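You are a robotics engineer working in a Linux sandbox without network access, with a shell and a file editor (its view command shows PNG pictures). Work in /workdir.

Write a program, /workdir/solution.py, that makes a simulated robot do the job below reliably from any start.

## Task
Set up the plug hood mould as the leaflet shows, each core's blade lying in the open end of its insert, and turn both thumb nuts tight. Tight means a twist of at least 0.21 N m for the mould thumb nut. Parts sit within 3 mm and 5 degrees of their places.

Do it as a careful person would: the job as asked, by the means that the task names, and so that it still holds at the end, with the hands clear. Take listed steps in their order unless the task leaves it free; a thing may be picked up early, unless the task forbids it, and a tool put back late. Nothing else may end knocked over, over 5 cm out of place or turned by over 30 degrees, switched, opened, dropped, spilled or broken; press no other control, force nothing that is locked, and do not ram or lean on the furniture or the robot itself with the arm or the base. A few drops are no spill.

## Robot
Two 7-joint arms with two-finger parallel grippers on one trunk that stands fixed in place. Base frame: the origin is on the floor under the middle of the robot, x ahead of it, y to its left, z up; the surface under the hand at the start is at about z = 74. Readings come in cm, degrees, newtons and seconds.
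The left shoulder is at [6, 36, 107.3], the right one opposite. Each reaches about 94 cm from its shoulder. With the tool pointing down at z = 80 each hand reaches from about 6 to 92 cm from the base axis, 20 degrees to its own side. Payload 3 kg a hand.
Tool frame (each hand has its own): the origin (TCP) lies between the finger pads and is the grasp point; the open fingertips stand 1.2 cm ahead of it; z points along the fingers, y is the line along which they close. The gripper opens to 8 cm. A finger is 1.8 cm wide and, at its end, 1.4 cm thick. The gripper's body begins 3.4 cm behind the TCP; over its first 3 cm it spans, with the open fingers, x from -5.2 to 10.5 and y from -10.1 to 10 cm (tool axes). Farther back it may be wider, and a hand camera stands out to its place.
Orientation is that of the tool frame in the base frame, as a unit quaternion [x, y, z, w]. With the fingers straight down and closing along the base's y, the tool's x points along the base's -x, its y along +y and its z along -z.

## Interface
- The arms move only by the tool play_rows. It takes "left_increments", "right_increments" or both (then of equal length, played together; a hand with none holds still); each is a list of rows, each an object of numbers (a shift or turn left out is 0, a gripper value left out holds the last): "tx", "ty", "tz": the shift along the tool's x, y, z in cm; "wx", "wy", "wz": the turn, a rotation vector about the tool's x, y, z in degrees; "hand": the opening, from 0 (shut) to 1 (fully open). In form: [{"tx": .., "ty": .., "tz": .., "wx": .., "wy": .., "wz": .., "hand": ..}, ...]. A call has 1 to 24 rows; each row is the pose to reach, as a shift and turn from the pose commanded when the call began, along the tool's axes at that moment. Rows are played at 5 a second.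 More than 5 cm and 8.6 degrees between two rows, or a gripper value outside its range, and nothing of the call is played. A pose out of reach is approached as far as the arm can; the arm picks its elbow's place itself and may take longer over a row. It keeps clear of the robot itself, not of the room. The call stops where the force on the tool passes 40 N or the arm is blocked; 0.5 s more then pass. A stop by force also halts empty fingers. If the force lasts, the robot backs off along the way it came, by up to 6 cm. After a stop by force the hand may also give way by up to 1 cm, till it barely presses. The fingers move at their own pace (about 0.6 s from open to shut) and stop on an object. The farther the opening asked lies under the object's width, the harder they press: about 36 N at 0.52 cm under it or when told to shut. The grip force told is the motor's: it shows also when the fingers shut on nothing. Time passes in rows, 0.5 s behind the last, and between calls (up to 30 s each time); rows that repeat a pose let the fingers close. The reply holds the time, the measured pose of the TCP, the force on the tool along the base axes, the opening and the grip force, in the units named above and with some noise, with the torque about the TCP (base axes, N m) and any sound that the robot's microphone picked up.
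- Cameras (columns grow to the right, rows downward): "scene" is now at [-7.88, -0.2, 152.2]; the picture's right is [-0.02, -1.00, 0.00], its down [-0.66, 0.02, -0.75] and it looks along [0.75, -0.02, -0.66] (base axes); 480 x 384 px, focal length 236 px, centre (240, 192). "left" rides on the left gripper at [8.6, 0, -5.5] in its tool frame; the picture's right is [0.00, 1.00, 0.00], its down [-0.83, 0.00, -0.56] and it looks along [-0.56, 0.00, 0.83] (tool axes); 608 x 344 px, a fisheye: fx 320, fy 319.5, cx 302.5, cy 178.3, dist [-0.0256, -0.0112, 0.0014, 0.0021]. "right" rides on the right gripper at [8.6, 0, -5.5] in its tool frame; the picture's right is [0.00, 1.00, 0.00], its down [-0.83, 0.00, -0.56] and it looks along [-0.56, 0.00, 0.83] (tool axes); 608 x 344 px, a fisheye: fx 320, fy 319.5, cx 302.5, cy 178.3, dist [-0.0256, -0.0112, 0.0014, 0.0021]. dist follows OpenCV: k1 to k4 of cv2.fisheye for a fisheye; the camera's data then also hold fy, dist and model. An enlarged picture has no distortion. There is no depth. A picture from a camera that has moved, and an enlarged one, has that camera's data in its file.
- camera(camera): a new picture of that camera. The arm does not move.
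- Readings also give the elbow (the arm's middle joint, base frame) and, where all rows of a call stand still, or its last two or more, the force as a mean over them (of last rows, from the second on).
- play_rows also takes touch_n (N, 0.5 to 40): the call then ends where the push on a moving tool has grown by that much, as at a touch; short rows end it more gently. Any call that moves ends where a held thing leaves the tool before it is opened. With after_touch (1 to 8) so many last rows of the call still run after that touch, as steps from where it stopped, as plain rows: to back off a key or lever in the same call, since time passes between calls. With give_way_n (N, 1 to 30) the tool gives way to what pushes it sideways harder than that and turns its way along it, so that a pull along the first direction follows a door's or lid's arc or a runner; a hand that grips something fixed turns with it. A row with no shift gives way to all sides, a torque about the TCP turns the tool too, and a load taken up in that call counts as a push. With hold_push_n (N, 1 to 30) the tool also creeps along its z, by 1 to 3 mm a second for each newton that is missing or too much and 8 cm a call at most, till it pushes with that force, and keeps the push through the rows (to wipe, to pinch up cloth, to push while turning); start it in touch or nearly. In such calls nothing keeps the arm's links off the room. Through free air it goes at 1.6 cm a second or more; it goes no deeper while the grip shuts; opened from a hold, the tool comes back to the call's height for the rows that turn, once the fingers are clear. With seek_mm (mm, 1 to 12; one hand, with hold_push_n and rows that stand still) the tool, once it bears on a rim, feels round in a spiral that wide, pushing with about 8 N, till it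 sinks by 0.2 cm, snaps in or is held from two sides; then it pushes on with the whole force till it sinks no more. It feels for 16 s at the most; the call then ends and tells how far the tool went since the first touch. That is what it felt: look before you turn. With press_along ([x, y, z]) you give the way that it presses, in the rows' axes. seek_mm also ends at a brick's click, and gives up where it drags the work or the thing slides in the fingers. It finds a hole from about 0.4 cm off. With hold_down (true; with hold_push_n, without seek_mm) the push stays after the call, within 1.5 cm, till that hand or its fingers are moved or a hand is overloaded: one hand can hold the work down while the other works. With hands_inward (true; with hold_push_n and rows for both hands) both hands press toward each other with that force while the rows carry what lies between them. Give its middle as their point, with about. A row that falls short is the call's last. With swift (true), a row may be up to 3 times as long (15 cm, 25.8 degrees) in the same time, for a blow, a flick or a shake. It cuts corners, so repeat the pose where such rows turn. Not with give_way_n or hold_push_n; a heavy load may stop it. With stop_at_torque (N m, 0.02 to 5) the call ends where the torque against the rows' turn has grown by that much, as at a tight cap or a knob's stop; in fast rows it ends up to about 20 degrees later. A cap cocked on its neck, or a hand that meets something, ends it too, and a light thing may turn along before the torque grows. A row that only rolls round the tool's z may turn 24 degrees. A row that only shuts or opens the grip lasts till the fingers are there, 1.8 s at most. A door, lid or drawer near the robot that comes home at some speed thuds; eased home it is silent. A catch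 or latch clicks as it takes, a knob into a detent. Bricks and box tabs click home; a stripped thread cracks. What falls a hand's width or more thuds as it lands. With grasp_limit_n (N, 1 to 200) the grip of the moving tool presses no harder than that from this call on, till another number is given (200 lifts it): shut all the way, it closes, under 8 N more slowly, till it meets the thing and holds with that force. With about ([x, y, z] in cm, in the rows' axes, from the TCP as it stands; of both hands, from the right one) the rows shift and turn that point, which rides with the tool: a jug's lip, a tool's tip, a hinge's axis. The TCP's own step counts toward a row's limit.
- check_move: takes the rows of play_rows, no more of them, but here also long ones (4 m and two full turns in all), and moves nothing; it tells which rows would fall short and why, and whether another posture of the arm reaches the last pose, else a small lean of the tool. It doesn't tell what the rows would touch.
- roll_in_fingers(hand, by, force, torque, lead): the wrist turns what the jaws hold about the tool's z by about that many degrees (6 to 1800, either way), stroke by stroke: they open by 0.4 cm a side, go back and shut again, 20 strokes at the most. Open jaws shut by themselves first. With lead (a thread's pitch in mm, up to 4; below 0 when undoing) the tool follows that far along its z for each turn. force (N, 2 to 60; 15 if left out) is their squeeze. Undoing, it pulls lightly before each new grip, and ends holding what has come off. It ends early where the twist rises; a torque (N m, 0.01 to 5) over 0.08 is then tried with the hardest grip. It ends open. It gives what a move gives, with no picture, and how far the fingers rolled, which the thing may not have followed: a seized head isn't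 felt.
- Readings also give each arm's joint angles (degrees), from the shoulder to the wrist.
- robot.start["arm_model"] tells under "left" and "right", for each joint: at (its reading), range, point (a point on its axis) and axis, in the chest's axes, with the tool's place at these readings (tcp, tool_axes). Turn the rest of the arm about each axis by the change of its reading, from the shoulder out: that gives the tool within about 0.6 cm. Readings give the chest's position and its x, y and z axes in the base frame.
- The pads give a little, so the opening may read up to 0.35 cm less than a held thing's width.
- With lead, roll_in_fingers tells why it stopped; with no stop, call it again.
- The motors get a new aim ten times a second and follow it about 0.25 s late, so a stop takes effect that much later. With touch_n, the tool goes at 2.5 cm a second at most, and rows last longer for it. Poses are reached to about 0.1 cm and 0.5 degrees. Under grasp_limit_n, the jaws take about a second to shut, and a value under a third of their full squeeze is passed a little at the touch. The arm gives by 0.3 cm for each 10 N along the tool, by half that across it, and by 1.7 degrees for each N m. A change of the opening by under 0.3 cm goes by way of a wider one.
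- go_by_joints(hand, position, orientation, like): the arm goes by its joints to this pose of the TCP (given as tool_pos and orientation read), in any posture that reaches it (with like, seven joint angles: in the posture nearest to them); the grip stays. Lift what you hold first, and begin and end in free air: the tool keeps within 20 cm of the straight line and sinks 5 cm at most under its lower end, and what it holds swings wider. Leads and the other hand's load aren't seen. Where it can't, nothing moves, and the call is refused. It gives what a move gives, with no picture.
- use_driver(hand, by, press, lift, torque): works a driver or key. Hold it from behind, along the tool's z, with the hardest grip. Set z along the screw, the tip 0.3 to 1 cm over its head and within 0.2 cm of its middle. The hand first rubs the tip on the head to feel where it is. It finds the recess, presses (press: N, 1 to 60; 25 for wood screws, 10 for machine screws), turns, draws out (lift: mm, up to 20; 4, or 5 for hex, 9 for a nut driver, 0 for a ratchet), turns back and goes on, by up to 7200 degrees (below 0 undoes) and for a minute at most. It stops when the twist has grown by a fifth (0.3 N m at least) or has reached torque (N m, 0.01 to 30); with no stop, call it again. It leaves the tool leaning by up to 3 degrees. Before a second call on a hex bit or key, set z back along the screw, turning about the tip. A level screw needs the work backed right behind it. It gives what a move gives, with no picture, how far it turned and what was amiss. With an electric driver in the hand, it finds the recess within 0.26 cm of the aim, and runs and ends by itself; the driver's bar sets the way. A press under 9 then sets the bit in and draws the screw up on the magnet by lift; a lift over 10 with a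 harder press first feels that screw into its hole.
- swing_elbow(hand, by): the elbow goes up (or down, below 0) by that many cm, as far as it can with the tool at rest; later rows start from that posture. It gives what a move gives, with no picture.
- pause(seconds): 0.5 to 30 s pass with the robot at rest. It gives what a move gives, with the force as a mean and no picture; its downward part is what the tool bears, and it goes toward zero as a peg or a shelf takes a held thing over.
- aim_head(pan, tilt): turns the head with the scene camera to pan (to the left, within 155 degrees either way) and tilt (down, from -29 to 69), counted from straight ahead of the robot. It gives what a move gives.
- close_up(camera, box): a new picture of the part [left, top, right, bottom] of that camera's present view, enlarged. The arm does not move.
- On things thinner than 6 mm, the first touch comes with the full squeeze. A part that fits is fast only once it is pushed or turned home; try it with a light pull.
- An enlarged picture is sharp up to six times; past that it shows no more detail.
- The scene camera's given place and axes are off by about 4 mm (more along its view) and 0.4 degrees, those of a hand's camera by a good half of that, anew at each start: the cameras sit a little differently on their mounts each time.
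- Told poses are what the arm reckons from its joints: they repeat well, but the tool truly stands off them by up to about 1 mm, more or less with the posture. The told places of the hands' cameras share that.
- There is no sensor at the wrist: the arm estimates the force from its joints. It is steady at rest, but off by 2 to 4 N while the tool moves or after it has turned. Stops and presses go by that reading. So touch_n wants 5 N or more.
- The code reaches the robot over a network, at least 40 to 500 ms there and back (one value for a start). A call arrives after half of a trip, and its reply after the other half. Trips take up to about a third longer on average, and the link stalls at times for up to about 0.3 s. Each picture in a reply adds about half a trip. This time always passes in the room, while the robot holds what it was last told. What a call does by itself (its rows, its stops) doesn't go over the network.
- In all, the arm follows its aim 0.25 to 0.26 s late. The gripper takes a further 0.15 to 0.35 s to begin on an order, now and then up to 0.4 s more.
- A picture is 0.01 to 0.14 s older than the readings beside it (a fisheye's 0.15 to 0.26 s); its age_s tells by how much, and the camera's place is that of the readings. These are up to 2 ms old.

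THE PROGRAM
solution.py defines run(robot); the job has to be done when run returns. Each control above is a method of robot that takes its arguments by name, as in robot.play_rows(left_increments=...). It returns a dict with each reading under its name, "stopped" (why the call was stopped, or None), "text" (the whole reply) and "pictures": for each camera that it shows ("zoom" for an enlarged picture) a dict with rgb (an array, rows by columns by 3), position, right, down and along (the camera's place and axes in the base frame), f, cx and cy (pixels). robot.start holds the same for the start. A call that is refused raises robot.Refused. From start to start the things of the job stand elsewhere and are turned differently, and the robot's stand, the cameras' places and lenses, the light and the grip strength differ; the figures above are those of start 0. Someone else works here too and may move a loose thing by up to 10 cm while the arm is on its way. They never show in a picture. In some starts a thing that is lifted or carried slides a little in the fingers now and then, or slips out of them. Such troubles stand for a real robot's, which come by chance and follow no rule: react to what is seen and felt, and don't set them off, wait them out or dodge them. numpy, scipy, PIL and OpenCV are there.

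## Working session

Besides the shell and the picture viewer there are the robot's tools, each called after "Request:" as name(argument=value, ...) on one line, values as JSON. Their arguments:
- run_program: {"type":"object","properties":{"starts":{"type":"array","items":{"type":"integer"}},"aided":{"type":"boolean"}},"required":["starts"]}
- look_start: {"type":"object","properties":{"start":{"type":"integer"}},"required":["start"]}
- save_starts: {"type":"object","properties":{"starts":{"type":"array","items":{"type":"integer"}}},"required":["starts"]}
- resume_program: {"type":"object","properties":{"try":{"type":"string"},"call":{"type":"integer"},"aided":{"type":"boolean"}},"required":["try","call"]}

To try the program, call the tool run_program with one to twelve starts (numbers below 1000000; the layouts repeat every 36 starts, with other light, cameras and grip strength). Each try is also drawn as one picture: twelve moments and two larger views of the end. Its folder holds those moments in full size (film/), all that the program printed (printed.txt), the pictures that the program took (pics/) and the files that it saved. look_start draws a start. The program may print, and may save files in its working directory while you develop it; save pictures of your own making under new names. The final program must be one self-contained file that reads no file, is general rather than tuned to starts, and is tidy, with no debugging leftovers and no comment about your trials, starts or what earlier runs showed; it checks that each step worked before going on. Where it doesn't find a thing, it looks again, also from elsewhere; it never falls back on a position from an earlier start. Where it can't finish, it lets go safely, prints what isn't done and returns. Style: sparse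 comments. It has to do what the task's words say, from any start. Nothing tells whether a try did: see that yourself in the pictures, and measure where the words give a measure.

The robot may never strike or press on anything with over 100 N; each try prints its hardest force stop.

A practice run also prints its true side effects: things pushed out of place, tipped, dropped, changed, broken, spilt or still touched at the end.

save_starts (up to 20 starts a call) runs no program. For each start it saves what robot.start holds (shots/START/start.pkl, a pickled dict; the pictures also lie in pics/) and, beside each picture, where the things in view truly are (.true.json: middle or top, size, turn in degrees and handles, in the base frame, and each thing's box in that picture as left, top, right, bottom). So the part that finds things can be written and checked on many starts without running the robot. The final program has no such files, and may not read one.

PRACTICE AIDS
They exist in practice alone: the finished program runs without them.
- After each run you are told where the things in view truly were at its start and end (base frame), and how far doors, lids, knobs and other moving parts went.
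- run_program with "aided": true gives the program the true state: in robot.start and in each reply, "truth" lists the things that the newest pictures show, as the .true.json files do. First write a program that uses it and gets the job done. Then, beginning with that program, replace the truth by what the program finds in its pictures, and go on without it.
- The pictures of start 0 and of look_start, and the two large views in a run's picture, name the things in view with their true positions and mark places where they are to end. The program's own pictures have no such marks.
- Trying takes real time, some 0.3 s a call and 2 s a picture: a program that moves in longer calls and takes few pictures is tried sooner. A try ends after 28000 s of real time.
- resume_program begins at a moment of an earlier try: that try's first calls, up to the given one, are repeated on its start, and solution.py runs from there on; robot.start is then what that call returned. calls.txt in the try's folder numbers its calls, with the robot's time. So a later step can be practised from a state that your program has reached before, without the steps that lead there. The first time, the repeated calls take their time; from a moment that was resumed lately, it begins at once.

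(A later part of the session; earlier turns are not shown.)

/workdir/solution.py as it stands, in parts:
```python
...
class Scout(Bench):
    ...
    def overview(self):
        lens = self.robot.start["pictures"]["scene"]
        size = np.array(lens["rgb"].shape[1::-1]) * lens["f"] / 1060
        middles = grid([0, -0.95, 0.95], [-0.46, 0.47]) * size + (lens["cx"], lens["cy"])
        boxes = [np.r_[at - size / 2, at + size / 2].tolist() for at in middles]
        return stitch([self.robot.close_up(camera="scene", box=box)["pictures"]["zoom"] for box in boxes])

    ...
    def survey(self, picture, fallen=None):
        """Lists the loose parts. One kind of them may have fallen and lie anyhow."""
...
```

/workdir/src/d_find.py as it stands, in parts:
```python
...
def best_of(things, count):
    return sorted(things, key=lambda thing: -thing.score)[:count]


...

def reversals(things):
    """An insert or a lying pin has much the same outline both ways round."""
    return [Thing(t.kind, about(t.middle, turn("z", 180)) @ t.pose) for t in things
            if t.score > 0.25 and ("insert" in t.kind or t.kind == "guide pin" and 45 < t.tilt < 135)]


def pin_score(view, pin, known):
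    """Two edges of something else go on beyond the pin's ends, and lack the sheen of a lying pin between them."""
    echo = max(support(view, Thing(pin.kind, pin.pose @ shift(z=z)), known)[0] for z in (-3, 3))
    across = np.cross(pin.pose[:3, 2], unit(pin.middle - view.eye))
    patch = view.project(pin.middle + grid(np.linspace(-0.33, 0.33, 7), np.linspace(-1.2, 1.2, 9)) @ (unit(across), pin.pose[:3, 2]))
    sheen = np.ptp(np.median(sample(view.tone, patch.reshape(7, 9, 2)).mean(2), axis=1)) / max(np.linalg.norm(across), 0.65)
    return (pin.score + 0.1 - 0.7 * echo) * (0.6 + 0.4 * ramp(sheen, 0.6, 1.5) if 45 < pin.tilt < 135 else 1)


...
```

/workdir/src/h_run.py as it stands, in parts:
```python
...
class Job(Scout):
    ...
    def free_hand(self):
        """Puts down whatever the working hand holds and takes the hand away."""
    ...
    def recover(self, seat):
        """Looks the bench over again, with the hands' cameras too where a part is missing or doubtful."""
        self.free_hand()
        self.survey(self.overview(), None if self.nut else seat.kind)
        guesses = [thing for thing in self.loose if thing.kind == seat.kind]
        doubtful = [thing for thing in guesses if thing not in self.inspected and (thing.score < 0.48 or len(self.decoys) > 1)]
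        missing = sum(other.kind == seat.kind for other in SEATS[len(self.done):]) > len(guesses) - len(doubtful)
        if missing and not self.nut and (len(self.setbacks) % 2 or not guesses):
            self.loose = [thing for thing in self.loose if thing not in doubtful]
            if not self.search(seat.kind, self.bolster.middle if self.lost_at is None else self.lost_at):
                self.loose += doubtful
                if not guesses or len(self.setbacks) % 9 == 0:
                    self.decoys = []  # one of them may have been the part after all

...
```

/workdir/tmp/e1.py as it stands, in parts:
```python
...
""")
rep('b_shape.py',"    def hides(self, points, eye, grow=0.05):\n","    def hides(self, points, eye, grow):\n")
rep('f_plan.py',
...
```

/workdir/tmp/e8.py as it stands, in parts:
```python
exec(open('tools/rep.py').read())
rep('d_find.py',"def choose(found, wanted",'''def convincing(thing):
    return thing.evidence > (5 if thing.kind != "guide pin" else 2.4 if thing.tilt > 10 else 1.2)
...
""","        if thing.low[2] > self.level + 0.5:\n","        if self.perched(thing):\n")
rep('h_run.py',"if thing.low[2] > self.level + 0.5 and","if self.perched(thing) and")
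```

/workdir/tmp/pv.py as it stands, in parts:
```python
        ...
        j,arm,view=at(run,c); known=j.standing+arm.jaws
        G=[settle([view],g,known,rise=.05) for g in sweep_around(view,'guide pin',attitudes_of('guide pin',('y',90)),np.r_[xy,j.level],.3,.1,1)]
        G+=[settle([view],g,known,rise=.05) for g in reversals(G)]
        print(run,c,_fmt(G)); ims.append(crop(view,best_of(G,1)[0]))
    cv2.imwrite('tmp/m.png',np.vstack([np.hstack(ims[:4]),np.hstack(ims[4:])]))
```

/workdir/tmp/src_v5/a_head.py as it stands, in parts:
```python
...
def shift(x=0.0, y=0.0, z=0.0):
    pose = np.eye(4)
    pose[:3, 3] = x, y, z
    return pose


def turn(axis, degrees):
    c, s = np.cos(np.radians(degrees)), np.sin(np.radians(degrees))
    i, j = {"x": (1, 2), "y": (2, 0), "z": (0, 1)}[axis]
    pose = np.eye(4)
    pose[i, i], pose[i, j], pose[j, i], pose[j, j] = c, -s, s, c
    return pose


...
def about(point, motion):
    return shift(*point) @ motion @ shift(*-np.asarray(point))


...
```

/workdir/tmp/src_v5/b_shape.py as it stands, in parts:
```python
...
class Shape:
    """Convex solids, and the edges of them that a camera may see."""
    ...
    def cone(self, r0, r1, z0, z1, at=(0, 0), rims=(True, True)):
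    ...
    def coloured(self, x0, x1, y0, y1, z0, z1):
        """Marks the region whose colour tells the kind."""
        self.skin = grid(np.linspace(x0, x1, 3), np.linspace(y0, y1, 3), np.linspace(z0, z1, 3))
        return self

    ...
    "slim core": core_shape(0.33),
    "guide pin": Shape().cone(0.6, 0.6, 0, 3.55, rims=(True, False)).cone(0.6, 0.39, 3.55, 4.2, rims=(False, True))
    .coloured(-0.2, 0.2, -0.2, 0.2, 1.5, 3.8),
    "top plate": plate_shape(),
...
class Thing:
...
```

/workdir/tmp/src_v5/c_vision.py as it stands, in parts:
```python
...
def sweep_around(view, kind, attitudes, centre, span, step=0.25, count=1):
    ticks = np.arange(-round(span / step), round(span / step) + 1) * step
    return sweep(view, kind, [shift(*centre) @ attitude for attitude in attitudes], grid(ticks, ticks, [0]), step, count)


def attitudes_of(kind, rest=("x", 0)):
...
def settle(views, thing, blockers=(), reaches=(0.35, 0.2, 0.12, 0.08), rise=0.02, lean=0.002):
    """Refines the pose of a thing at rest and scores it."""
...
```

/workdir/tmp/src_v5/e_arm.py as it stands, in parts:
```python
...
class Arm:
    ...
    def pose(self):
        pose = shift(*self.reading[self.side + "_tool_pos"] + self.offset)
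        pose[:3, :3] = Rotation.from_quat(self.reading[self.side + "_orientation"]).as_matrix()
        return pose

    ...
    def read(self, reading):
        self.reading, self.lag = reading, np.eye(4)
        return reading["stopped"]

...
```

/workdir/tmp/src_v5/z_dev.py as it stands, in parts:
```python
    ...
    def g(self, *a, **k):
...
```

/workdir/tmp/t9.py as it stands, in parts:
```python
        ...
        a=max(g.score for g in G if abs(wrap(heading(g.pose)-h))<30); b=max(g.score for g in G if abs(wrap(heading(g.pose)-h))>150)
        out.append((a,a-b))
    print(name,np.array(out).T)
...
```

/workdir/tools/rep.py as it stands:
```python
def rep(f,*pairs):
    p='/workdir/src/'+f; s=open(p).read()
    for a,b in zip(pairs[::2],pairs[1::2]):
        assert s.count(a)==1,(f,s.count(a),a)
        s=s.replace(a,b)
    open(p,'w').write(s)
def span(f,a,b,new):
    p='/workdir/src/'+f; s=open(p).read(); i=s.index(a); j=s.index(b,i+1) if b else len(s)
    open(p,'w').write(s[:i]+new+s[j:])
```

```bash
cd /workdir && python3 - <<'E'
s=open('tmp/t9.py').read()
a=s.index("        h={57.5"); b=s.index("        out.append((a,a-b))")
s=s[:a]+"""        G=[settle([view],g,known,rise=.05) for g in sweep_around(view,'guide pin',attitudes_of('guide pin',('y',90)),np.r_[xy,j.level],.3,.1,1)]
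        G+=[settle([view],Thing(g.kind,g.pose@shift(z=z)),known,rise=.05) for g in reversals(G)+G for z in(-.15,0,.15)]
        d=D.setdefault(xy,best_of(G[:2],1)[0].pose[:3,2])
        a=max(g.score for g in G if g.pose[:3,2]@d>0); b=max(g.score for g in G if g.pose[:3,2]@d<0)
"""+s[b:]
s=s.replace("S=[]","S=[];D={}")
open('tmp/t9.py','w').write(s)
E
OMP_NUM_THREADS=1 python3 tmp/t9.py
```

```text
97
old [[0.58 0.67 0.78 0.76 0.65 0.66 0.66 0.65 0.58 0.55 0.56 0.55]
 [0.16 0.11 0.14 0.19 0.11 0.16 0.08 0.21 0.14 0.15 0.13 0.12]]
   insp  [ 0.27  0.51  0.62  0.79 -0.11  0.16  0.24  0.4 ]
   seat  [0.5  0.61 0.71 0.82 0.2  0.25 0.31 0.61]
(0.53, 0.1) [[0.66 0.67 0.81 0.77 0.67 0.74 0.67 0.66 0.64 0.62 0.62 0.62]
 [0.18 0.08 0.14 0.19 0.11 0.17 0.07 0.21 0.15 0.16 0.13 0.16]]
   insp  [0.27 0.52 0.64 0.8  0.04 0.14 0.22 0.35]
   seat  [0.51 0.61 0.71 0.82 0.13 0.17 0.21 0.47]
(0.51, 0.15) [[0.67 0.66 0.81 0.78 0.67 0.75 0.66 0.64 0.65 0.63 0.64 0.63]
 [0.17 0.06 0.14 0.2  0.11 0.16 0.07 0.2  0.15 0.17 0.15 0.16]]
   insp  [0.3  0.52 0.64 0.78 0.07 0.13 0.2  0.35]
   seat  [0.5  0.61 0.71 0.82 0.1  0.16 0.2  0.38]
(0.55, 0.1) [[0.63 0.68 0.8  0.8  0.66 0.73 0.66 0.65 0.63 0.61 0.61 0.61]
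 [0.15 0.1  0.14 0.22 0.1  0.17 0.06 0.21 0.14 0.18 0.15 0.14]]
   insp  [0.28 0.52 0.63 0.8  0.03 0.16 0.23 0.35]
   seat  [0.51 0.61 0.71 0.82 0.14 0.19 0.26 0.5 ]
```

```bash
cd /workdir && cat > tmp/e.py <<'E'
exec(open('/workdir/tools/rep.py').read())
rep('b_shape.py','''Shape().cone(0.6, 0.6, 0, 3.55, rims=(True, False)).cone(0.6, 0.39, 3.55, 4.2, rims=(False, True))
    .coloured(''','''Shape().cone(0.54, 0.6, 0, 0.1, rims=(True, False)).cone(0.6, 0.6, 0.1, 3.55, rims=(False, False))
    .cone(0.6, 0.39, 3.55, 4.2, rims=(False, True)).coloured(''')
span('d_find.py','def reversals','def pin_score','''def reversals(things):
    """An insert or a pin has much the same outline both ways round."""
    things = [thing for thing in things if thing.score > 0.25]
    return ([Thing(t.kind, about(t.middle, turn("z", 180)) @ t.pose) for t in things if "insert" in t.kind]
            + [Thing(t.kind, t.pose @ about(t.shape.middle, turn("x", 180))) for t in things if t.kind == "guide pin"])


''')
E
python3 tmp/e.py; cut -c1-220 runs/022_start157/trace.txt | grep -B4 -A2 "fell short"; for s in 144 145; do echo == $s; grep -n -B3 -A2 "force on the tool\|over 40\|passed 40\| 4[0-9]\(\.[0-9]\)* N" runs/022_start$s/trace.txt | cut -c1-330 | head -24; done
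```

```text
   .72 play l n2  t164 [66.39, 16.78, 76.3] F [-0.6, -0.1, -2.3] w 6.19 0.0 q [9, 42, 8, 106, -10, 32, -70] 
   .73 play l n1  t166 [66.38, 16.79, 76.29] F [-0.6, 0.2, -2.3] w 3.98 22.0 q [9, 42, 8, 106, -10, 32, -70] 
   .74 play l n4  t167 [66.37, 16.81, 79.29] F [-0.4, -0.3, -2.9] w 3.98 21.4 q [9, 39, 9, 107, -10, 35, -70] 
   .75 play l n16  t172 [63.21, -13.18, 80.32] F [-31.7, 1.5, 12.2] w 0.47 21.3 q [34, 58, 10, 68, -10, 55, -45] 
Setback with the copper insert: the arm fell short
   .76 play l n3  t172 [64.47, -12.38, 79.76] F [-0.5, -0.4, -1.6] w 0.0 17.6 q [33, 59, 10, 67, -10, 54, -45] stopped in row 2 (left hand): the held thing left the tool; the commanded pose is now the measured one
   .77 play l n7 {'touch_n': 20} t174 [64.44, -12.38, 83.28] F [-1.1, -0.7, 0.2] w 0.0 17.1 q [33, 56, 10, 68, -10, 57, -45] 
--
   .115 play l n2  t291 [50.01, 2.32, 76.39] F [0.1, 0.9, 2.4] w 6.23 0.0 q [33, 33, 4, 124, -4, 23, -65] 
   .116 play l n1  t293 [50.02, 2.33, 76.39] F [0.1, 0.7, 2.7] w 3.98 21.8 q [33, 33, 4, 124, -4, 23, -65] 
   .117 play l n4  t294 [50.01, 2.32, 79.42] F [-0.7, 1.0, -2.0] w 3.98 22.7 q [33, 29, 4, 125, -4, 26, -65] 
   .118 play l n13  t298 [64.66, -12.43, 81.0] F [-2.9, 13.8, 18.6] w 3.98 21.8 q [38, 58, 2, 67, -2, 55, -49] 
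Setback with the copper insert: the arm fell short
   .119 play l n3  t299 [64.69, -12.44, 80.9] F [-2.6, 13.6, 17.2] w 3.98 22.6 q [38, 58, 2, 68, -2, 54, -49] 
   .120 play l n7 {'touch_n': 20} t301 [64.42, -12.76, 83.34] F [2.0, -0.4, -2.9] w 3.98 22.5 q [38, 55, 2, 69, -2, 56, -49] 
== 144
66-   .64 play l n3  t164 [69.37, 4.54, 79.17] F [0.0, -0.2, -1.2] w 3.99 30.2 q [21, 50, 7, 86, -8, 45, -59] 
67-   .65 play l n14 {'touch_n': 7} t168 [69.38, 4.48, 77.72] F [1.6, -0.8, 2.3] w 3.99 30.5 q [21, 51, 7, 86, -8, 44, -59] 
68-#65 short [-0.   -0.03 -0.07] [0. 0.] 
69:   .66 play l n1  t169 [69.33, 4.49, 77.67] F [1.7, 0.6, 1.1] w 5.18 0.0 q [21, 51, 7, 86, -8, 44, -59] stopped in row 1 (left hand): the force on the tool passed its limit at 40 N (the readings are from after the stop); the commanded pose is now the measured one
70-   .67 play l n1  t171 [69.37, 4.48, 77.68] F [2.7, 0.6, -0.1] w 5.19 0.1 q [21, 51, 7, 86, -8, 44, -59] 
71-   .68 play l n9  t174 [69.34, 4.48, 83.72] F [0.5, 0.4, -0.1] w 5.19 0.1 q [20, 45, 8, 88, -8, 48, -59] 
--
88-#79 load [-0.06 -0.07  0.02 -0.07 -0.27  0.09] 0.669 slid [-0.21 -0.04  0.18 -0.09 -2.46  0.13] 0.737 copper insert[69.26 -2.89 78.49] h-0 t0 s0.67 e0.0 {-0.04 0.01 -0.11 h-0 T1} v079_013_load.jpg
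89-#79 aim [-0.02  0.02  0.03 -0.   -0.   -0.04] [0.83 1.  ] v079_014_aim.jpg
90-   .80 play l n3  t197 [69.42, -2.66, 79.2] F [-0.7, -0.4, -2.2] w 3.99 30.2 q [26, 56, 8, 74, -8, 51, -54] 
91:   .81 play l n13 {'touch_n': 7} t199 [69.39, -2.7, 78.71] F [-1.6, 0.4, 0.8] w 3.99 30.5 q [26, 57, 8, 74, -9, 50, -54] stopped in row 8 (left hand): the force on the tool changed by as much as was asked; the commanded pose now lies on the row's line, as far along as the tool got
92-   .82 play l n9 {'touch_n': 7} t202 [69.37, -2.7, 77.8] F [1.5, 0.4, 0.2] w 3.99 29.7 q [26, 58, 8, 73, -9, 50, -54] 
93-#82 short [-0.03 -0.04 -0.09] [0. 0.] 
--
231-#177 load [-0.01 -0.01 -0.09  0.19  0.32 -0.08] 0.646 slid [-0.29 -0.01  0.15  0.17  3.98 -0.07] 0.645 guide pin[69.29 -9.21 79.68] h90 t0 s0.65 e0.0 {-0.01 -0.11 0.08 h0 T0} v177_043_load.jpg
232-#177 aim [-0.02 -0.    0.03  0.05 -0.04 -0.05] [0.85 1.  ] v177_044_aim.jpg
233-   .178 play l n4  t426 [69.37, -8.95, 80.1] F [1.6, -2.3, 0.0] w 1.11 30.1 q [22, 58, 15, 76, 12, 37, -71] 
234:   .179 play l n13 {'touch_n': 7} t430 [69.31, -9.08, 78.91] F [-0.7, -1.3, 1.2] w 1.11 29.2 q [22, 59, 15, 75, 12, 36, -71] stopped in row 13 (left hand): the force on the tool changed by as much as was asked; the commanded pose now lies on the row's line, as far along as the tool got
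235-#179 short [-0.02 -0.02  0.05] [0. 0.] 
236-   .180 play l n1  t432 [69.32, -9.04, 78.88] F [0.9, -0.7, -0.5] w 2.41 0.1 q [22, 59, 15, 75, 12, 36, -71] 
--
255-#194 load [ 0.04 -0.02  0.05 -0.08 -0.12 -0.06] 0.797 slid [ 0.01 -0.01  0.07 -0.12 -0.07 -0.09] 0.801 guide pin[69.35  7.26 79.56] h-90 t0 s0.80 e0.0 {0.05 0.06 -0.04 h0 T0} v194_048_load.jpg
256-#194 aim [-0.02 -0.    0.01 -0.08 -0.14  0.14] [0.85 1.  ] v194_049_aim.jpg
257-   .195 play l n3  t466 [69.36, 7.01, 79.61] F [0.1, 0.4, -0.9] w 1.11 30.1 q [44, 63, -19, 65, -15, 75, -51] 
== 145
34-#40 load [-0.03 -0.05 -0.01  0.16 -0.12 -0.09] 0.658 slid [-0.15 -0.03  0.13  0.15 -2.95 -0.05] 0.717 brass insert[64.24 -6.37 78.42] h0 t0 s0.66 e0.0 {-0.06 -0.07 -0.08 h0 T0} v040_003_load.jpg
35-#40 aim [ 0.   -0.01  0.05 -0.02 -0.02  0.  ] [0.82 1.  ] v040_004_aim.jpg
36-   .41 play l n3  t90 [64.43, -6.26, 78.95] F [-0.6, -0.6, -2.4] w 3.97 30.4 q [24, 53, 14, 82, -16, 47, -46] 
37:   .42 play l n13 {'touch_n': 7} t94 [64.41, -6.32, 77.69] F [-0.1, -0.2, 1.1] w 3.97 29.6 q [25, 54, 14, 81, -16, 46, -46] stopped in row 13 (left hand): the force on the tool changed by as much as was asked; the commanded pose now lies on the row's line, as far along as the tool got
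38-#42 short [ 0.03 -0.08  0.04] [0. 0.] 
39-   .43 play l n1  t95 [64.41, -6.32, 77.69] F [-0.4, -0.3, 1.4] w 5.18 0.0 q [25, 54, 14, 81, -16, 46, -46] 
--
79-#70 load [-0.06 -0.05  0.01 -0.06 -0.32  0.04] 0.685 slid [-0.17 -0.03  0.13 -0.03 -2.52  0.1 ] 0.748 copper insert[64.21 -2.81 78.43] h-0 t0 s0.68 e0.0 {0.01 -0.01 -0.07 h-0 T0} v070_013_load.jpg
80-#70 aim [-0.01 -0.02  0.01 -0.01 -0.   -0.02] [0.81 1.  ] v070_014_aim.jpg
81-   .71 play l n3  t142 [64.32, -2.74, 78.95] F [0.2, 0.2, -0.4] w 3.97 29.9 q [20, 50, 16, 88, -17, 45, -47] 
82:   .72 play l n13 {'touch_n': 7} t146 [64.33, -2.73, 77.71] F [-0.3, 0.6, -0.6] w 3.97 30.1 q [21, 51, 15, 88, -18, 44, -47] stopped in row 13 (left hand): the force on the tool changed by as much as was asked; the commanded pose now lies on the row's line, as far along as the tool got
83-#72 short [-0.04 -0.02  0.03] [0. 0.] 
84-   .73 play l n1  t147 [64.32, -2.69, 77.71] F [-0.5, 0.7, -0.7] w 5.18 0.1 q [21, 51, 15, 88, -18, 44, -46] 
--
101-#85 load [-0.03 -0.08  0.    0.03 -0.32 -0.02] 0.672 slid [-0.03 -0.09  0.03 -0.03 -1.91 -0.01] 0.716 copper insert[64.24  0.85 78.43] h-0 t0 s0.67 e0.0 {-0.06 0.05 -0.07 h-0 T0} v085_018_load.jpg
102-#85 aim [-0.01  0.02  0.03  0.01 -0.05 -0.01] [0.8 1. ] v085_019_aim.jpg
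103-   .86 play l n3  t167 [64.41, 0.97, 79.01] F [0.7, -1.2, -2.6] w 3.97 30.2 q [17, 47, 16, 94, -18, 42, -49] 
104:   .87 play l n13 {'touch_n': 7} t169 [64.38, 0.95, 78.52] F [-0.1, 1.2, -1.1] w 3.97 30.4 q [17, 47, 16, 94, -18, 41, -49] stopped in row 8 (left hand): the force on the tool changed by as much as was asked; the commanded pose now lies on the row's line, as far along as the tool got
105-   .88 play l n9 {'touch_n': 7} t172 [64.39, 0.96, 77.7] F [-0.9, 0.6, 1.8] w 3.97 30.4 q [17, 48, 15, 94, -18, 41, -49] 
106-#88 short [-0.02 -0.01 -0.04] [0. 0.] 
107:   .89 play l n1  t173 [64.41, 0.95, 77.7] F [-1.1, -0.7, 0.6] w 4.59 0.1 q [17, 48, 15, 94, -18, 40, -49] stopped in row 1 (left hand): the force on the tool passed its limit at 40 N (the readings are from after the stop); the commanded pose is now the measured one
108-   .90 play l n1  t174 [64.39, 0.96, 77.7] F [-0.4, -0.2, 0.3] w 5.18 0.0 q [17, 48, 15, 94, -18, 40, -49] 
109-   .91 play l n9  t176 [64.33, 0.95, 83.82] F [-0.5, -0.9, -0.6] w 5.18 0.0 q [16, 41, 17, 96, -16, 45, -50] 
--
```

```bash
cd /workdir && python3 tools/hist.py 022_start157 "copper" 74 215 | cut -c1-190| head -60; python3 tools/hist.py 022_start157 "wide" 215 290 | cut -c1-190| head -30
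```

```text
  T74 [66.3, 16.6, 78.0] y-94 t0
  T74 [50.0, 2.2, 75.0] y-105 t0
  T75 [64.6, -12.5, 77.3] y79 t133
SB cop: the arm fell short
  T76 [64.4, -12.7, 77.0] y89 t126
#85 found cop[49.9 2.2 74.9] h-15 t0 s0.6 e11.3; cop[ 84.9 -48.7 75.9] h63 t90 s0.3 e2.1X]
#89 search cop [ 64.4 -12.4 79.8] -> True (6.3s)
#89 plan cop[ 64.2 -12.6 77.2] h178 t123 s0.5 e6.6 cop@-1.8 -> Move(right c4.4 w4.0 hc0.8 open6.2/5.2 pick y87 l19 end y120 l15 SHIFT sl0 at[0. 1.2 0. ]) (1.5s)
#92 inspect right cop[ 64.2 -12.6 77.2] h178 t123 s0.5 e6.6 -> cop[ 64.3 -12.6 77.0] h179 t124 s0.6 e8.2 (2.3s)
#92 plan cop[ 64.3 -12.6 77.0] h179 t124 s0.6 e8.2 cop@-1.8 -> Move(right c4.3 w4.0 hc0.8 open6.2/5.2 pick y89 l19 end y120 l15 SHIFT sl0 at[0. 1.2 0. ]) (1.4s)
  T98 [64.4, -12.5, 77.4] y74 t146
SB cop: stopped in row 5 (right hand): the held thing left the tool; the commanded pose is now the measured one
#108 found cop[49.9 2.2 74.9] h-15 t0 s0.6 e11.3; cop[ 84.9 -48.7 75.9] h63 t90 s0.3 e2.2X]
#108 plan cop[49.9 2.2 74.9] h-15 t0 s0.6 e11.3 cop@-1.8 -> Move(left c1.8 w4.0 hc0.6 open6.2/5.2 pick y-105 l0 end y-90 l0 SEAT sl0 at[0. 0. 2.1]) (0.2s)
#108 plan cop[ 84.9 -48.7 75.9] h63 t90 s0.3 e2.2X cop@-1.8 -> None (6.4s)
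#111 inspect left cop[49.9 2.2 74.9] h-15 t0 s0.6 e11.3 -> cop[49.9 2.3 74.9] h-15 t0 s0.7 e15.0 (0.6s)
#111 plan cop[49.9 2.3 74.9] h-15 t0 s0.7 e15.0 cop@-1.8 -> Move(left c1.2 w4.0 hc0.6 open6.2/5.2 pick y-105 l0 end y-90 l0 SEAT sl0 at[0. 0. 2.1]) (0.1s)
  T117 [50.0, 2.3, 78.0] y-105 t0
  T118 [64.4, -13.5, 77.5] y90 t125
  T118 [64.7, -12.2, 79.9] y-90 t1
SB cop: the arm fell short
  T120 [64.4, -12.5, 82.3] y-90 t1
  T121 [45.1, -16.7, 76.8] y-90 t1
  T123 [45.1, -16.9, 75.9] y-90 t1
  T124 [45.1, -16.9, 75.0] y-90 t1
#134 found cop[ 84.9 -48.7 75.9] h63 t90 s0.3 e2.1X]
#137 search cop [ 64.4 -12.7 81.8] -> True (6.0s)
#137 plan cop[ 64.3 -13.3 77.3 ] h19 t125 s0.7 e8.5 cop@-1.8 -> Move(right c4.8 w4.0 hc0.8 open6.2/5.2 pick y115 l26 end y135 l15 SHIFT sl0 at[-0. -1.2 0. ]) (1.6s)
#141 inspect right cop[ 64.3 -13.3 77.3 ] h19 t125 s0.7 e8.5 -> cop[ 64.3 -13.6 77.1] h20 t68 s0.7 e11.1X (2.1s)
#141 plan cop[ 64.3 -13.6 77.1] h20 t68 s0.7 e11.1X cop@-1.8 -> Move(right c7.1 w4.0 hc0.5 open6.2/5.2 pick y-65 l26 end y30 l45 SHIFT sl0 at[-0. -0.9 2.3]) (1.4s)
#144 inspect right cop[ 64.3 -13.6 77.1] h20 t68 s0.7 e11.1X -> cop[ 64.2 -13.3 77.2] h-158 t119 s0.6 e7.2 (2.2s)
#144 plan cop[ 64.2 -13.3 77.2] h-158 t119 s0.6 e7.2 cop@-1.8 -> Move(right c4.5 w4.0 hc0.8 open6.2/5.2 pick y-65 l20 end y-45 l15 SHIFT sl0 at[0. 1.2 0. ]) (1.8s)
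  T150 [64.2, -13.5, 80.5] y90 t127
  T151 [44.9, -1.2, 76.9] y110 t97
  T153 [44.9, -1.2, 76.2] y111 t97
  T154 [44.9, -1.1, 75.4] y112 t97
  T155 [44.9, -1.2, 75.2] y-46 t90
#156 plan cop[ 45.0 -17.0 74.9] h0 t0 s0.0 e0.0 cop@-1.8 -> Move(right c1.7 w4.0 hc0.6 open6.2/5.2 pick y90 l0 end y90 l0 SEAT sl0 at[0. 0. 2.1]) (0.3s)
#156 plan cop[44.9 -1.0 75.1] h-135 t90 s0.0 e0.0 cop@-1.8 -> Move(right c7.2 w4.0 hc0.5 open6.2/5.2 pick y135 l45 end y180 l38 SHIFT sl0 at[0. 1. 2.2]) (2.4s)
#159 inspect right cop[ 45.0 -17.0 74.9] h0 t0 s0.0 e0.0 -> cop[ 45.0 -16.8 74.9] h0 t0 s0.7 e16.0 (0.7s)
#159 plan cop[ 45.0 -16.8 74.9] h0 t0 s0.7 e16.0 cop@-1.8 -> Move(right c1.4 w4.0 hc0.6 open6.2/5.2 pick y90 l0 end y90 l0 SEAT sl0 at[0. 0. 2.1]) (0.2s)
  T165 [45.1, -17.0, 78.0] y-90 t0
  T166 [64.3, -12.7, 78.5] y-90 t0
  T168 [64.4, -12.9, 77.8] y-90 t0
  T169 [64.4, -12.8, 77.3] y-90 t0
  T170 [64.4, -12.8, 76.4] y-90 t0
#173 plan cop[44.9 -1.0 75.1] h-135 t90 s0.0 e0.0 cop@1.8 -> Move(right c6.9 w4.0 hc0.5 open6.2/5.2 pick y135 l45 end y180 l38 SHIFT sl0 at[0. 1. 2.2]) (2.0s)
#175 inspect right cop[44.9 -1.0 75.1] h-135 t90 s0.0 e0.0 -> cop[44.9 -1.1 75.1 ] h-137 t90 s0.8 e7.8 (0.6s)
#175 plan cop[44.9 -1.1 75.1 ] h-137 t90 s0.8 e7.8 cop@1.8 -> Move(right c6.8 w4.0 hc0.5 open6.2/5.2 pick y133 l45 end y-180 l38 SHIFT sl0 at[0. 1. 2.2]) (1.8s)
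  T181 [45.0, -1.2, 78.2] y-47 t90
  T182 [41.2, -12.5, 80.0] y-1 t11
  T183 [41.0, -13.1, 76.6] y0 t7
  T186 [41.0, -13.1, 76.0] y0 t7
  T187 [41.1, -13.1, 75.1] y0 t8
  T188 [41.1, -13.1, 75.0] y1 t0
#189 plan cop[ 41.0 -13.0 75.1] h-90 t8 s0.0 e0.0X cop@1.8 -> Move(right c2.1 w4.0 hc0.6 open6.2/5.2 pick y-0 l7 end y90 l0 SEAT sl0 at[0. 0.1 2.1]) (0.5s)
#192 inspect right cop[ 41.0 -13.0 75.1] h-90 t8 s0.0 e0.0X -> cop[ 41.0 -13.0 74.9] h90 t0 s0.8 e16.7 (0.7s)
#192 plan cop[ 41.0 -13.0 74.9] h90 t0 s0.8 e16.7 cop@1.8 -> Move(right c1.9 w4.0 hc0.6 open6.2/5.2 pick y-180 l0 end y90 l0 SEAT sl0 at[0. 0. 2.1]) (0.3s)
#195 inspect right cop[ 41.0 -13.0 74.9] h90 t0 s0.8 e16.7 -> cop[ 41.0 -13. 74.9] h91 t0 s0.7 e14.0 (0.7s)
#195 plan cop[ 41.0 -13. 74.9] h91 t0 s0.7 e14.0 cop@1.8 -> Move(right c1.4 w4.0 hc0.6 open6.2/5.2 pick y-179 l0 end y90 l0 SEAT sl0 at[0. 0. 2.1]) (0.2s)
  T215 [80.0, -19.2, 75.6] y-173 t0
  T215 [88.3, -37.0, 75.6] y59 t0
  T216 [80.1, -19.2, 78.6] y-174 t0
  T217 [62.2, -16.3, 79.1] y-90 t0
  T219 [62.3, -16.3, 78.2] y-89 t1
  T220 [62.3, -16.3, 77.0] y-89 t1
#223 plan wid[ 88.5 -36.9 75.5] h151 t0 s0.5 e7.2 wid@5.4 -> Move(right c7.2 w3.0 hc3.0 open5.2/5.2 pick y-173 l7 end y-173 l7 DRAG sl0 at[4.1 0. 2. ]) (4.5s)
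#225 inspect right wid[ 88.5 -36.9 75.5] h151 t0 s0.5 e7.2 -> wid[ 88.3 -36.9 75.5] h150 t0 s0.8 e13.7 (0.7s)
#225 plan wid[ 88.3 -36.9 75.5] h150 t0 s0.8 e13.7 wid@5.4 -> Move(right c7.0 w3.0 hc3.0 open5.2/5.2 pick y6 l7 end y6 l7 DRAG sl0 at[4.1 0. 2. ]) (4.5s)
#229 inspect right wid[ 88.3 -36.9 75.5] h150 t0 s0.8 e13.7 -> wid[ 88.3 -36.9 75.5] h150 t0 s0.7 e13.4 (0.9s)
#229 plan wid[ 88.3 -36.9 75.5] h150 t0 s0.7 e13.4 wid@5.4 -> Move(right c6.4 w3.0 hc3.0 open5.2/5.2 pick y6 l7 end y6 l7 DRAG sl0 at[4.1 0. 2. ]) (4.4s)
  T234 [89.4, -35.6, 75.6] y92 t0
  T235 [85.6, -31.0, 75.6] y92 t0
#237 plan wid[ 84.4 -32.2 75.5] h150 t0 s0.0 e0.0X wid@5.4 -> Move(right c5.0 w1.6 hc2.1 open3.8/2.8 pick y-120 l15 end y90 l15 SEAT sl0 at[0. 0. 3.8]) (3.4s)
#241 inspect right wid[ 84.4 -32.2 75.5] h150 t0 s0.0 e0.0X -> wid[ 83.4 -31.1 74.9] h-4 t26 s0.5 e5.9X (0.7s)
#241 plan wid[ 83.4 -31.1 74.9] h-4 t26 s0.5 e5.9X wid@5.4 -> Move(right c1.8 w1.6 hc0.0 open3.8/2.8 pick y-4 l3 end y0 l23 SEAT sl0 at[0. 0. 2.6]) (0.1s)
#244 !! inspect right wid[ 83.4 -31.1 74.9] h-4 t26 s0.5 e5.9X SETBACK: the wid is not where it was seen
SB wid: the wid is not where it was seen
#253 found wid[ 85.5 -30.7 75.5] h179 t0 s0.4 e4.3
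#253 plan wid[ 85.5 -30.7 75.5] h179 t0 s0.4 e4.3 wid@5.4 -> Move(right c5.6 w1.2 hc1.6 open3.4/2.4 pick y-1 l8 end y-30 l8 SHIFT sl0 at[3. 0. 2.2]) (3.6s)
#256 inspect right wid[ 85.5 -30.7 75.5] h179 t0 s0.4 e4.3 -> wid[ 85.5 -30.9 75.6 ] h-178 t0 s0.7 e13.7 (0.7s)
#256 plan wid[ 85.5 -30.9 75.6 ] h-178 t0 s0.7 e13.7 wid@5.4 -> Move(right c5.2 w1.2 hc1.6 open3.4/2.4 pick y2 l7 end y-0 l8 SHIFT sl0 at[3. 0. 2.2]) (3.6s)
  T262 [85.6, -31.0, 78.6] y92 t0
  T263 [45.1, -17.0, 80.1] y90 t0
  T264 [45.1, -17.0, 77.1] y90 t0
  T266 [45.1, -17.0, 76.4] y90 t1
  T267 [45.1, -17.0, 75.6] y90 t1
#269 plan wid[ 45.0 -17.0 75.5] h180 t0 s0.0 e0.0 wid@5.4 -> Move(right c0.3 w1.6 hc0.0 open3.8/2.8 pick y-0 l0 end y-180 l0 SEAT sl0 at[0. 0. 2.6]) (0.2s)
#271 inspect right wid[ 45.0 -17.0 75.5] h180 t0 s0.0 e0.0 -> wid[ 45.0 -17. 75.5] h-180 t0 s0.7 e12.5 (0.6s)
#271 plan wid[ 45.0 -17. 75.5] h-180 t0 s0.7 e12.5 wid@5.4 -> Move(right c0.3 w1.6 hc0.0 open3.8/2.8 pick y0 l0 end y-180 l0 SEAT sl0 at[0. 0. 2.6]) (0.1s)
```

```bash
cd /workdir && cat > tmp/e.py <<'E'
exec(open('/workdir/tools/rep.py').read())
rep('h_run.py','''        self.free_hand()
        self.survey(self.overview(), None''','''        earlier_loss = self.lost_at
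        self.free_hand()
        self.survey(self.overview(), None''','''(len(self.setbacks) % 2 or not guesses):''','''(len(self.setbacks) % 2 or not guesses or self.lost_at is not earlier_loss):''')
E
python3 tmp/e.py; tools/build.sh dev; python3 -c "import ast;ast.parse(open('/workdir/solution.py').read())"; export OMP_NUM_THREADS=1; cat tmp/sv_all.py; (python3 tmp/sv_all.py 021,022 0 > tmp/a0.txt & python3 tmp/sv_all.py 021,022 1 > tmp/a1.txt; wait); cat tmp/a0.txt tmp/a1.txt | cut -c1-200
```

```text
1988 lines
__name__='x'
exec(open('tmp/sv.py').read())
runs=[r[5:] for p in sys.argv[1].split(',') for r in sorted(glob.glob('runs/%s_*'%p))][int(sys.argv[2])::2]
for run in runs:
    s=int(run.split('start')[1]); j=restore(run,40); j.loose=[]; j.done=[]
    pic=stitch([picture(run,c) for c in overviews(run)[0]]); view=View(pic,j.head_mend)
    centre,found=carry(j.bolster.pose,(-2,0,0)),[]
    for kind in PARTS:
        found+=j.guesses(view,kind,RESTS[kind][:2 if kind in("guide pin","sprue bush") else 1],centre,(36,42),j.standing)
    T=true_things(s); ok=lambda g:any(k==g.kind and np.linalg.norm(g.middle-c)<1.0 for k,c,_,_ in T)
    G=choose(found,PARTS,view.eye); A=choose(found,{k:4 for k in PARTS},view.eye)
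    rank=lambda t:t.evidence*t.score*(1 if t.tilt<10 else .7)
    out=[]
    for kind in PARTS:
        t=[rank(g) for g in A if g.kind==kind and ok(g)]; f=[rank(g) for g in A if g.kind==kind and not ok(g)]
        if len(t)<sum(k==kind for k,*_ in T) or f and max(f)>.6*min(t,default=0): out.append('%s T%s F%s'%(kind.split()[0],np.round(t,1),np.round(f,1)))
    br=[colour(view,g)[:2] for g in G if ok(g) and g.kind in('brass insert','thumb nut')]
    print(s,sum(map(ok,G)),'minsat %.2f'%min(b[1] for b in br),' | '.join(out),flush=True)
114 14 minsat 0.77 
128 14 minsat 0.74 
130 14 minsat 0.74 wide T[6.3] F[]
134 14 minsat 0.74 
137 14 minsat 0.74 
140 14 minsat 0.77 guide T[3.6 0.7] F[0.5]
114 14 minsat 0.77 sprue T[] F[]
129 14 minsat 0.74 
136 14 minsat 0.75 guide T[3.1 2. ] F[2.  0.6]
144 14 minsat 0.71 
147 14 minsat 0.76 guide T[3.  2.2] F[1.6]
169 13 minsat 0.78 guide T[3.1] F[1.  0.7 0.7]
124 14 minsat 0.75 top T[53.5 28.8] F[25.9]
129 14 minsat 0.73 
132 14 minsat 0.70 guide T[4.] F[1.1 0.9 0.3]
136 14 minsat 0.75 wide T[5.1 3.5] F[2.4 1. ] | guide T[3.3 1.9] F[1.3] | sprue T[5.9] F[4.1]
138 14 minsat 0.74 
142 14 minsat 0.75 
128 14 minsat 0.73 
134 14 minsat 0.74 wide T[5.4] F[1.7] | guide T[2.7] F[1.3 0.5]
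140 14 minsat 0.77 guide T[3.6 0.6] F[0.4]
145 13 minsat 0.72 guide T[2.5 2.1] F[2.1 0.9]
157 14 minsat 0.74 
179 14 minsat 0.71 brass T[7.9 4.8] F[3.]
```

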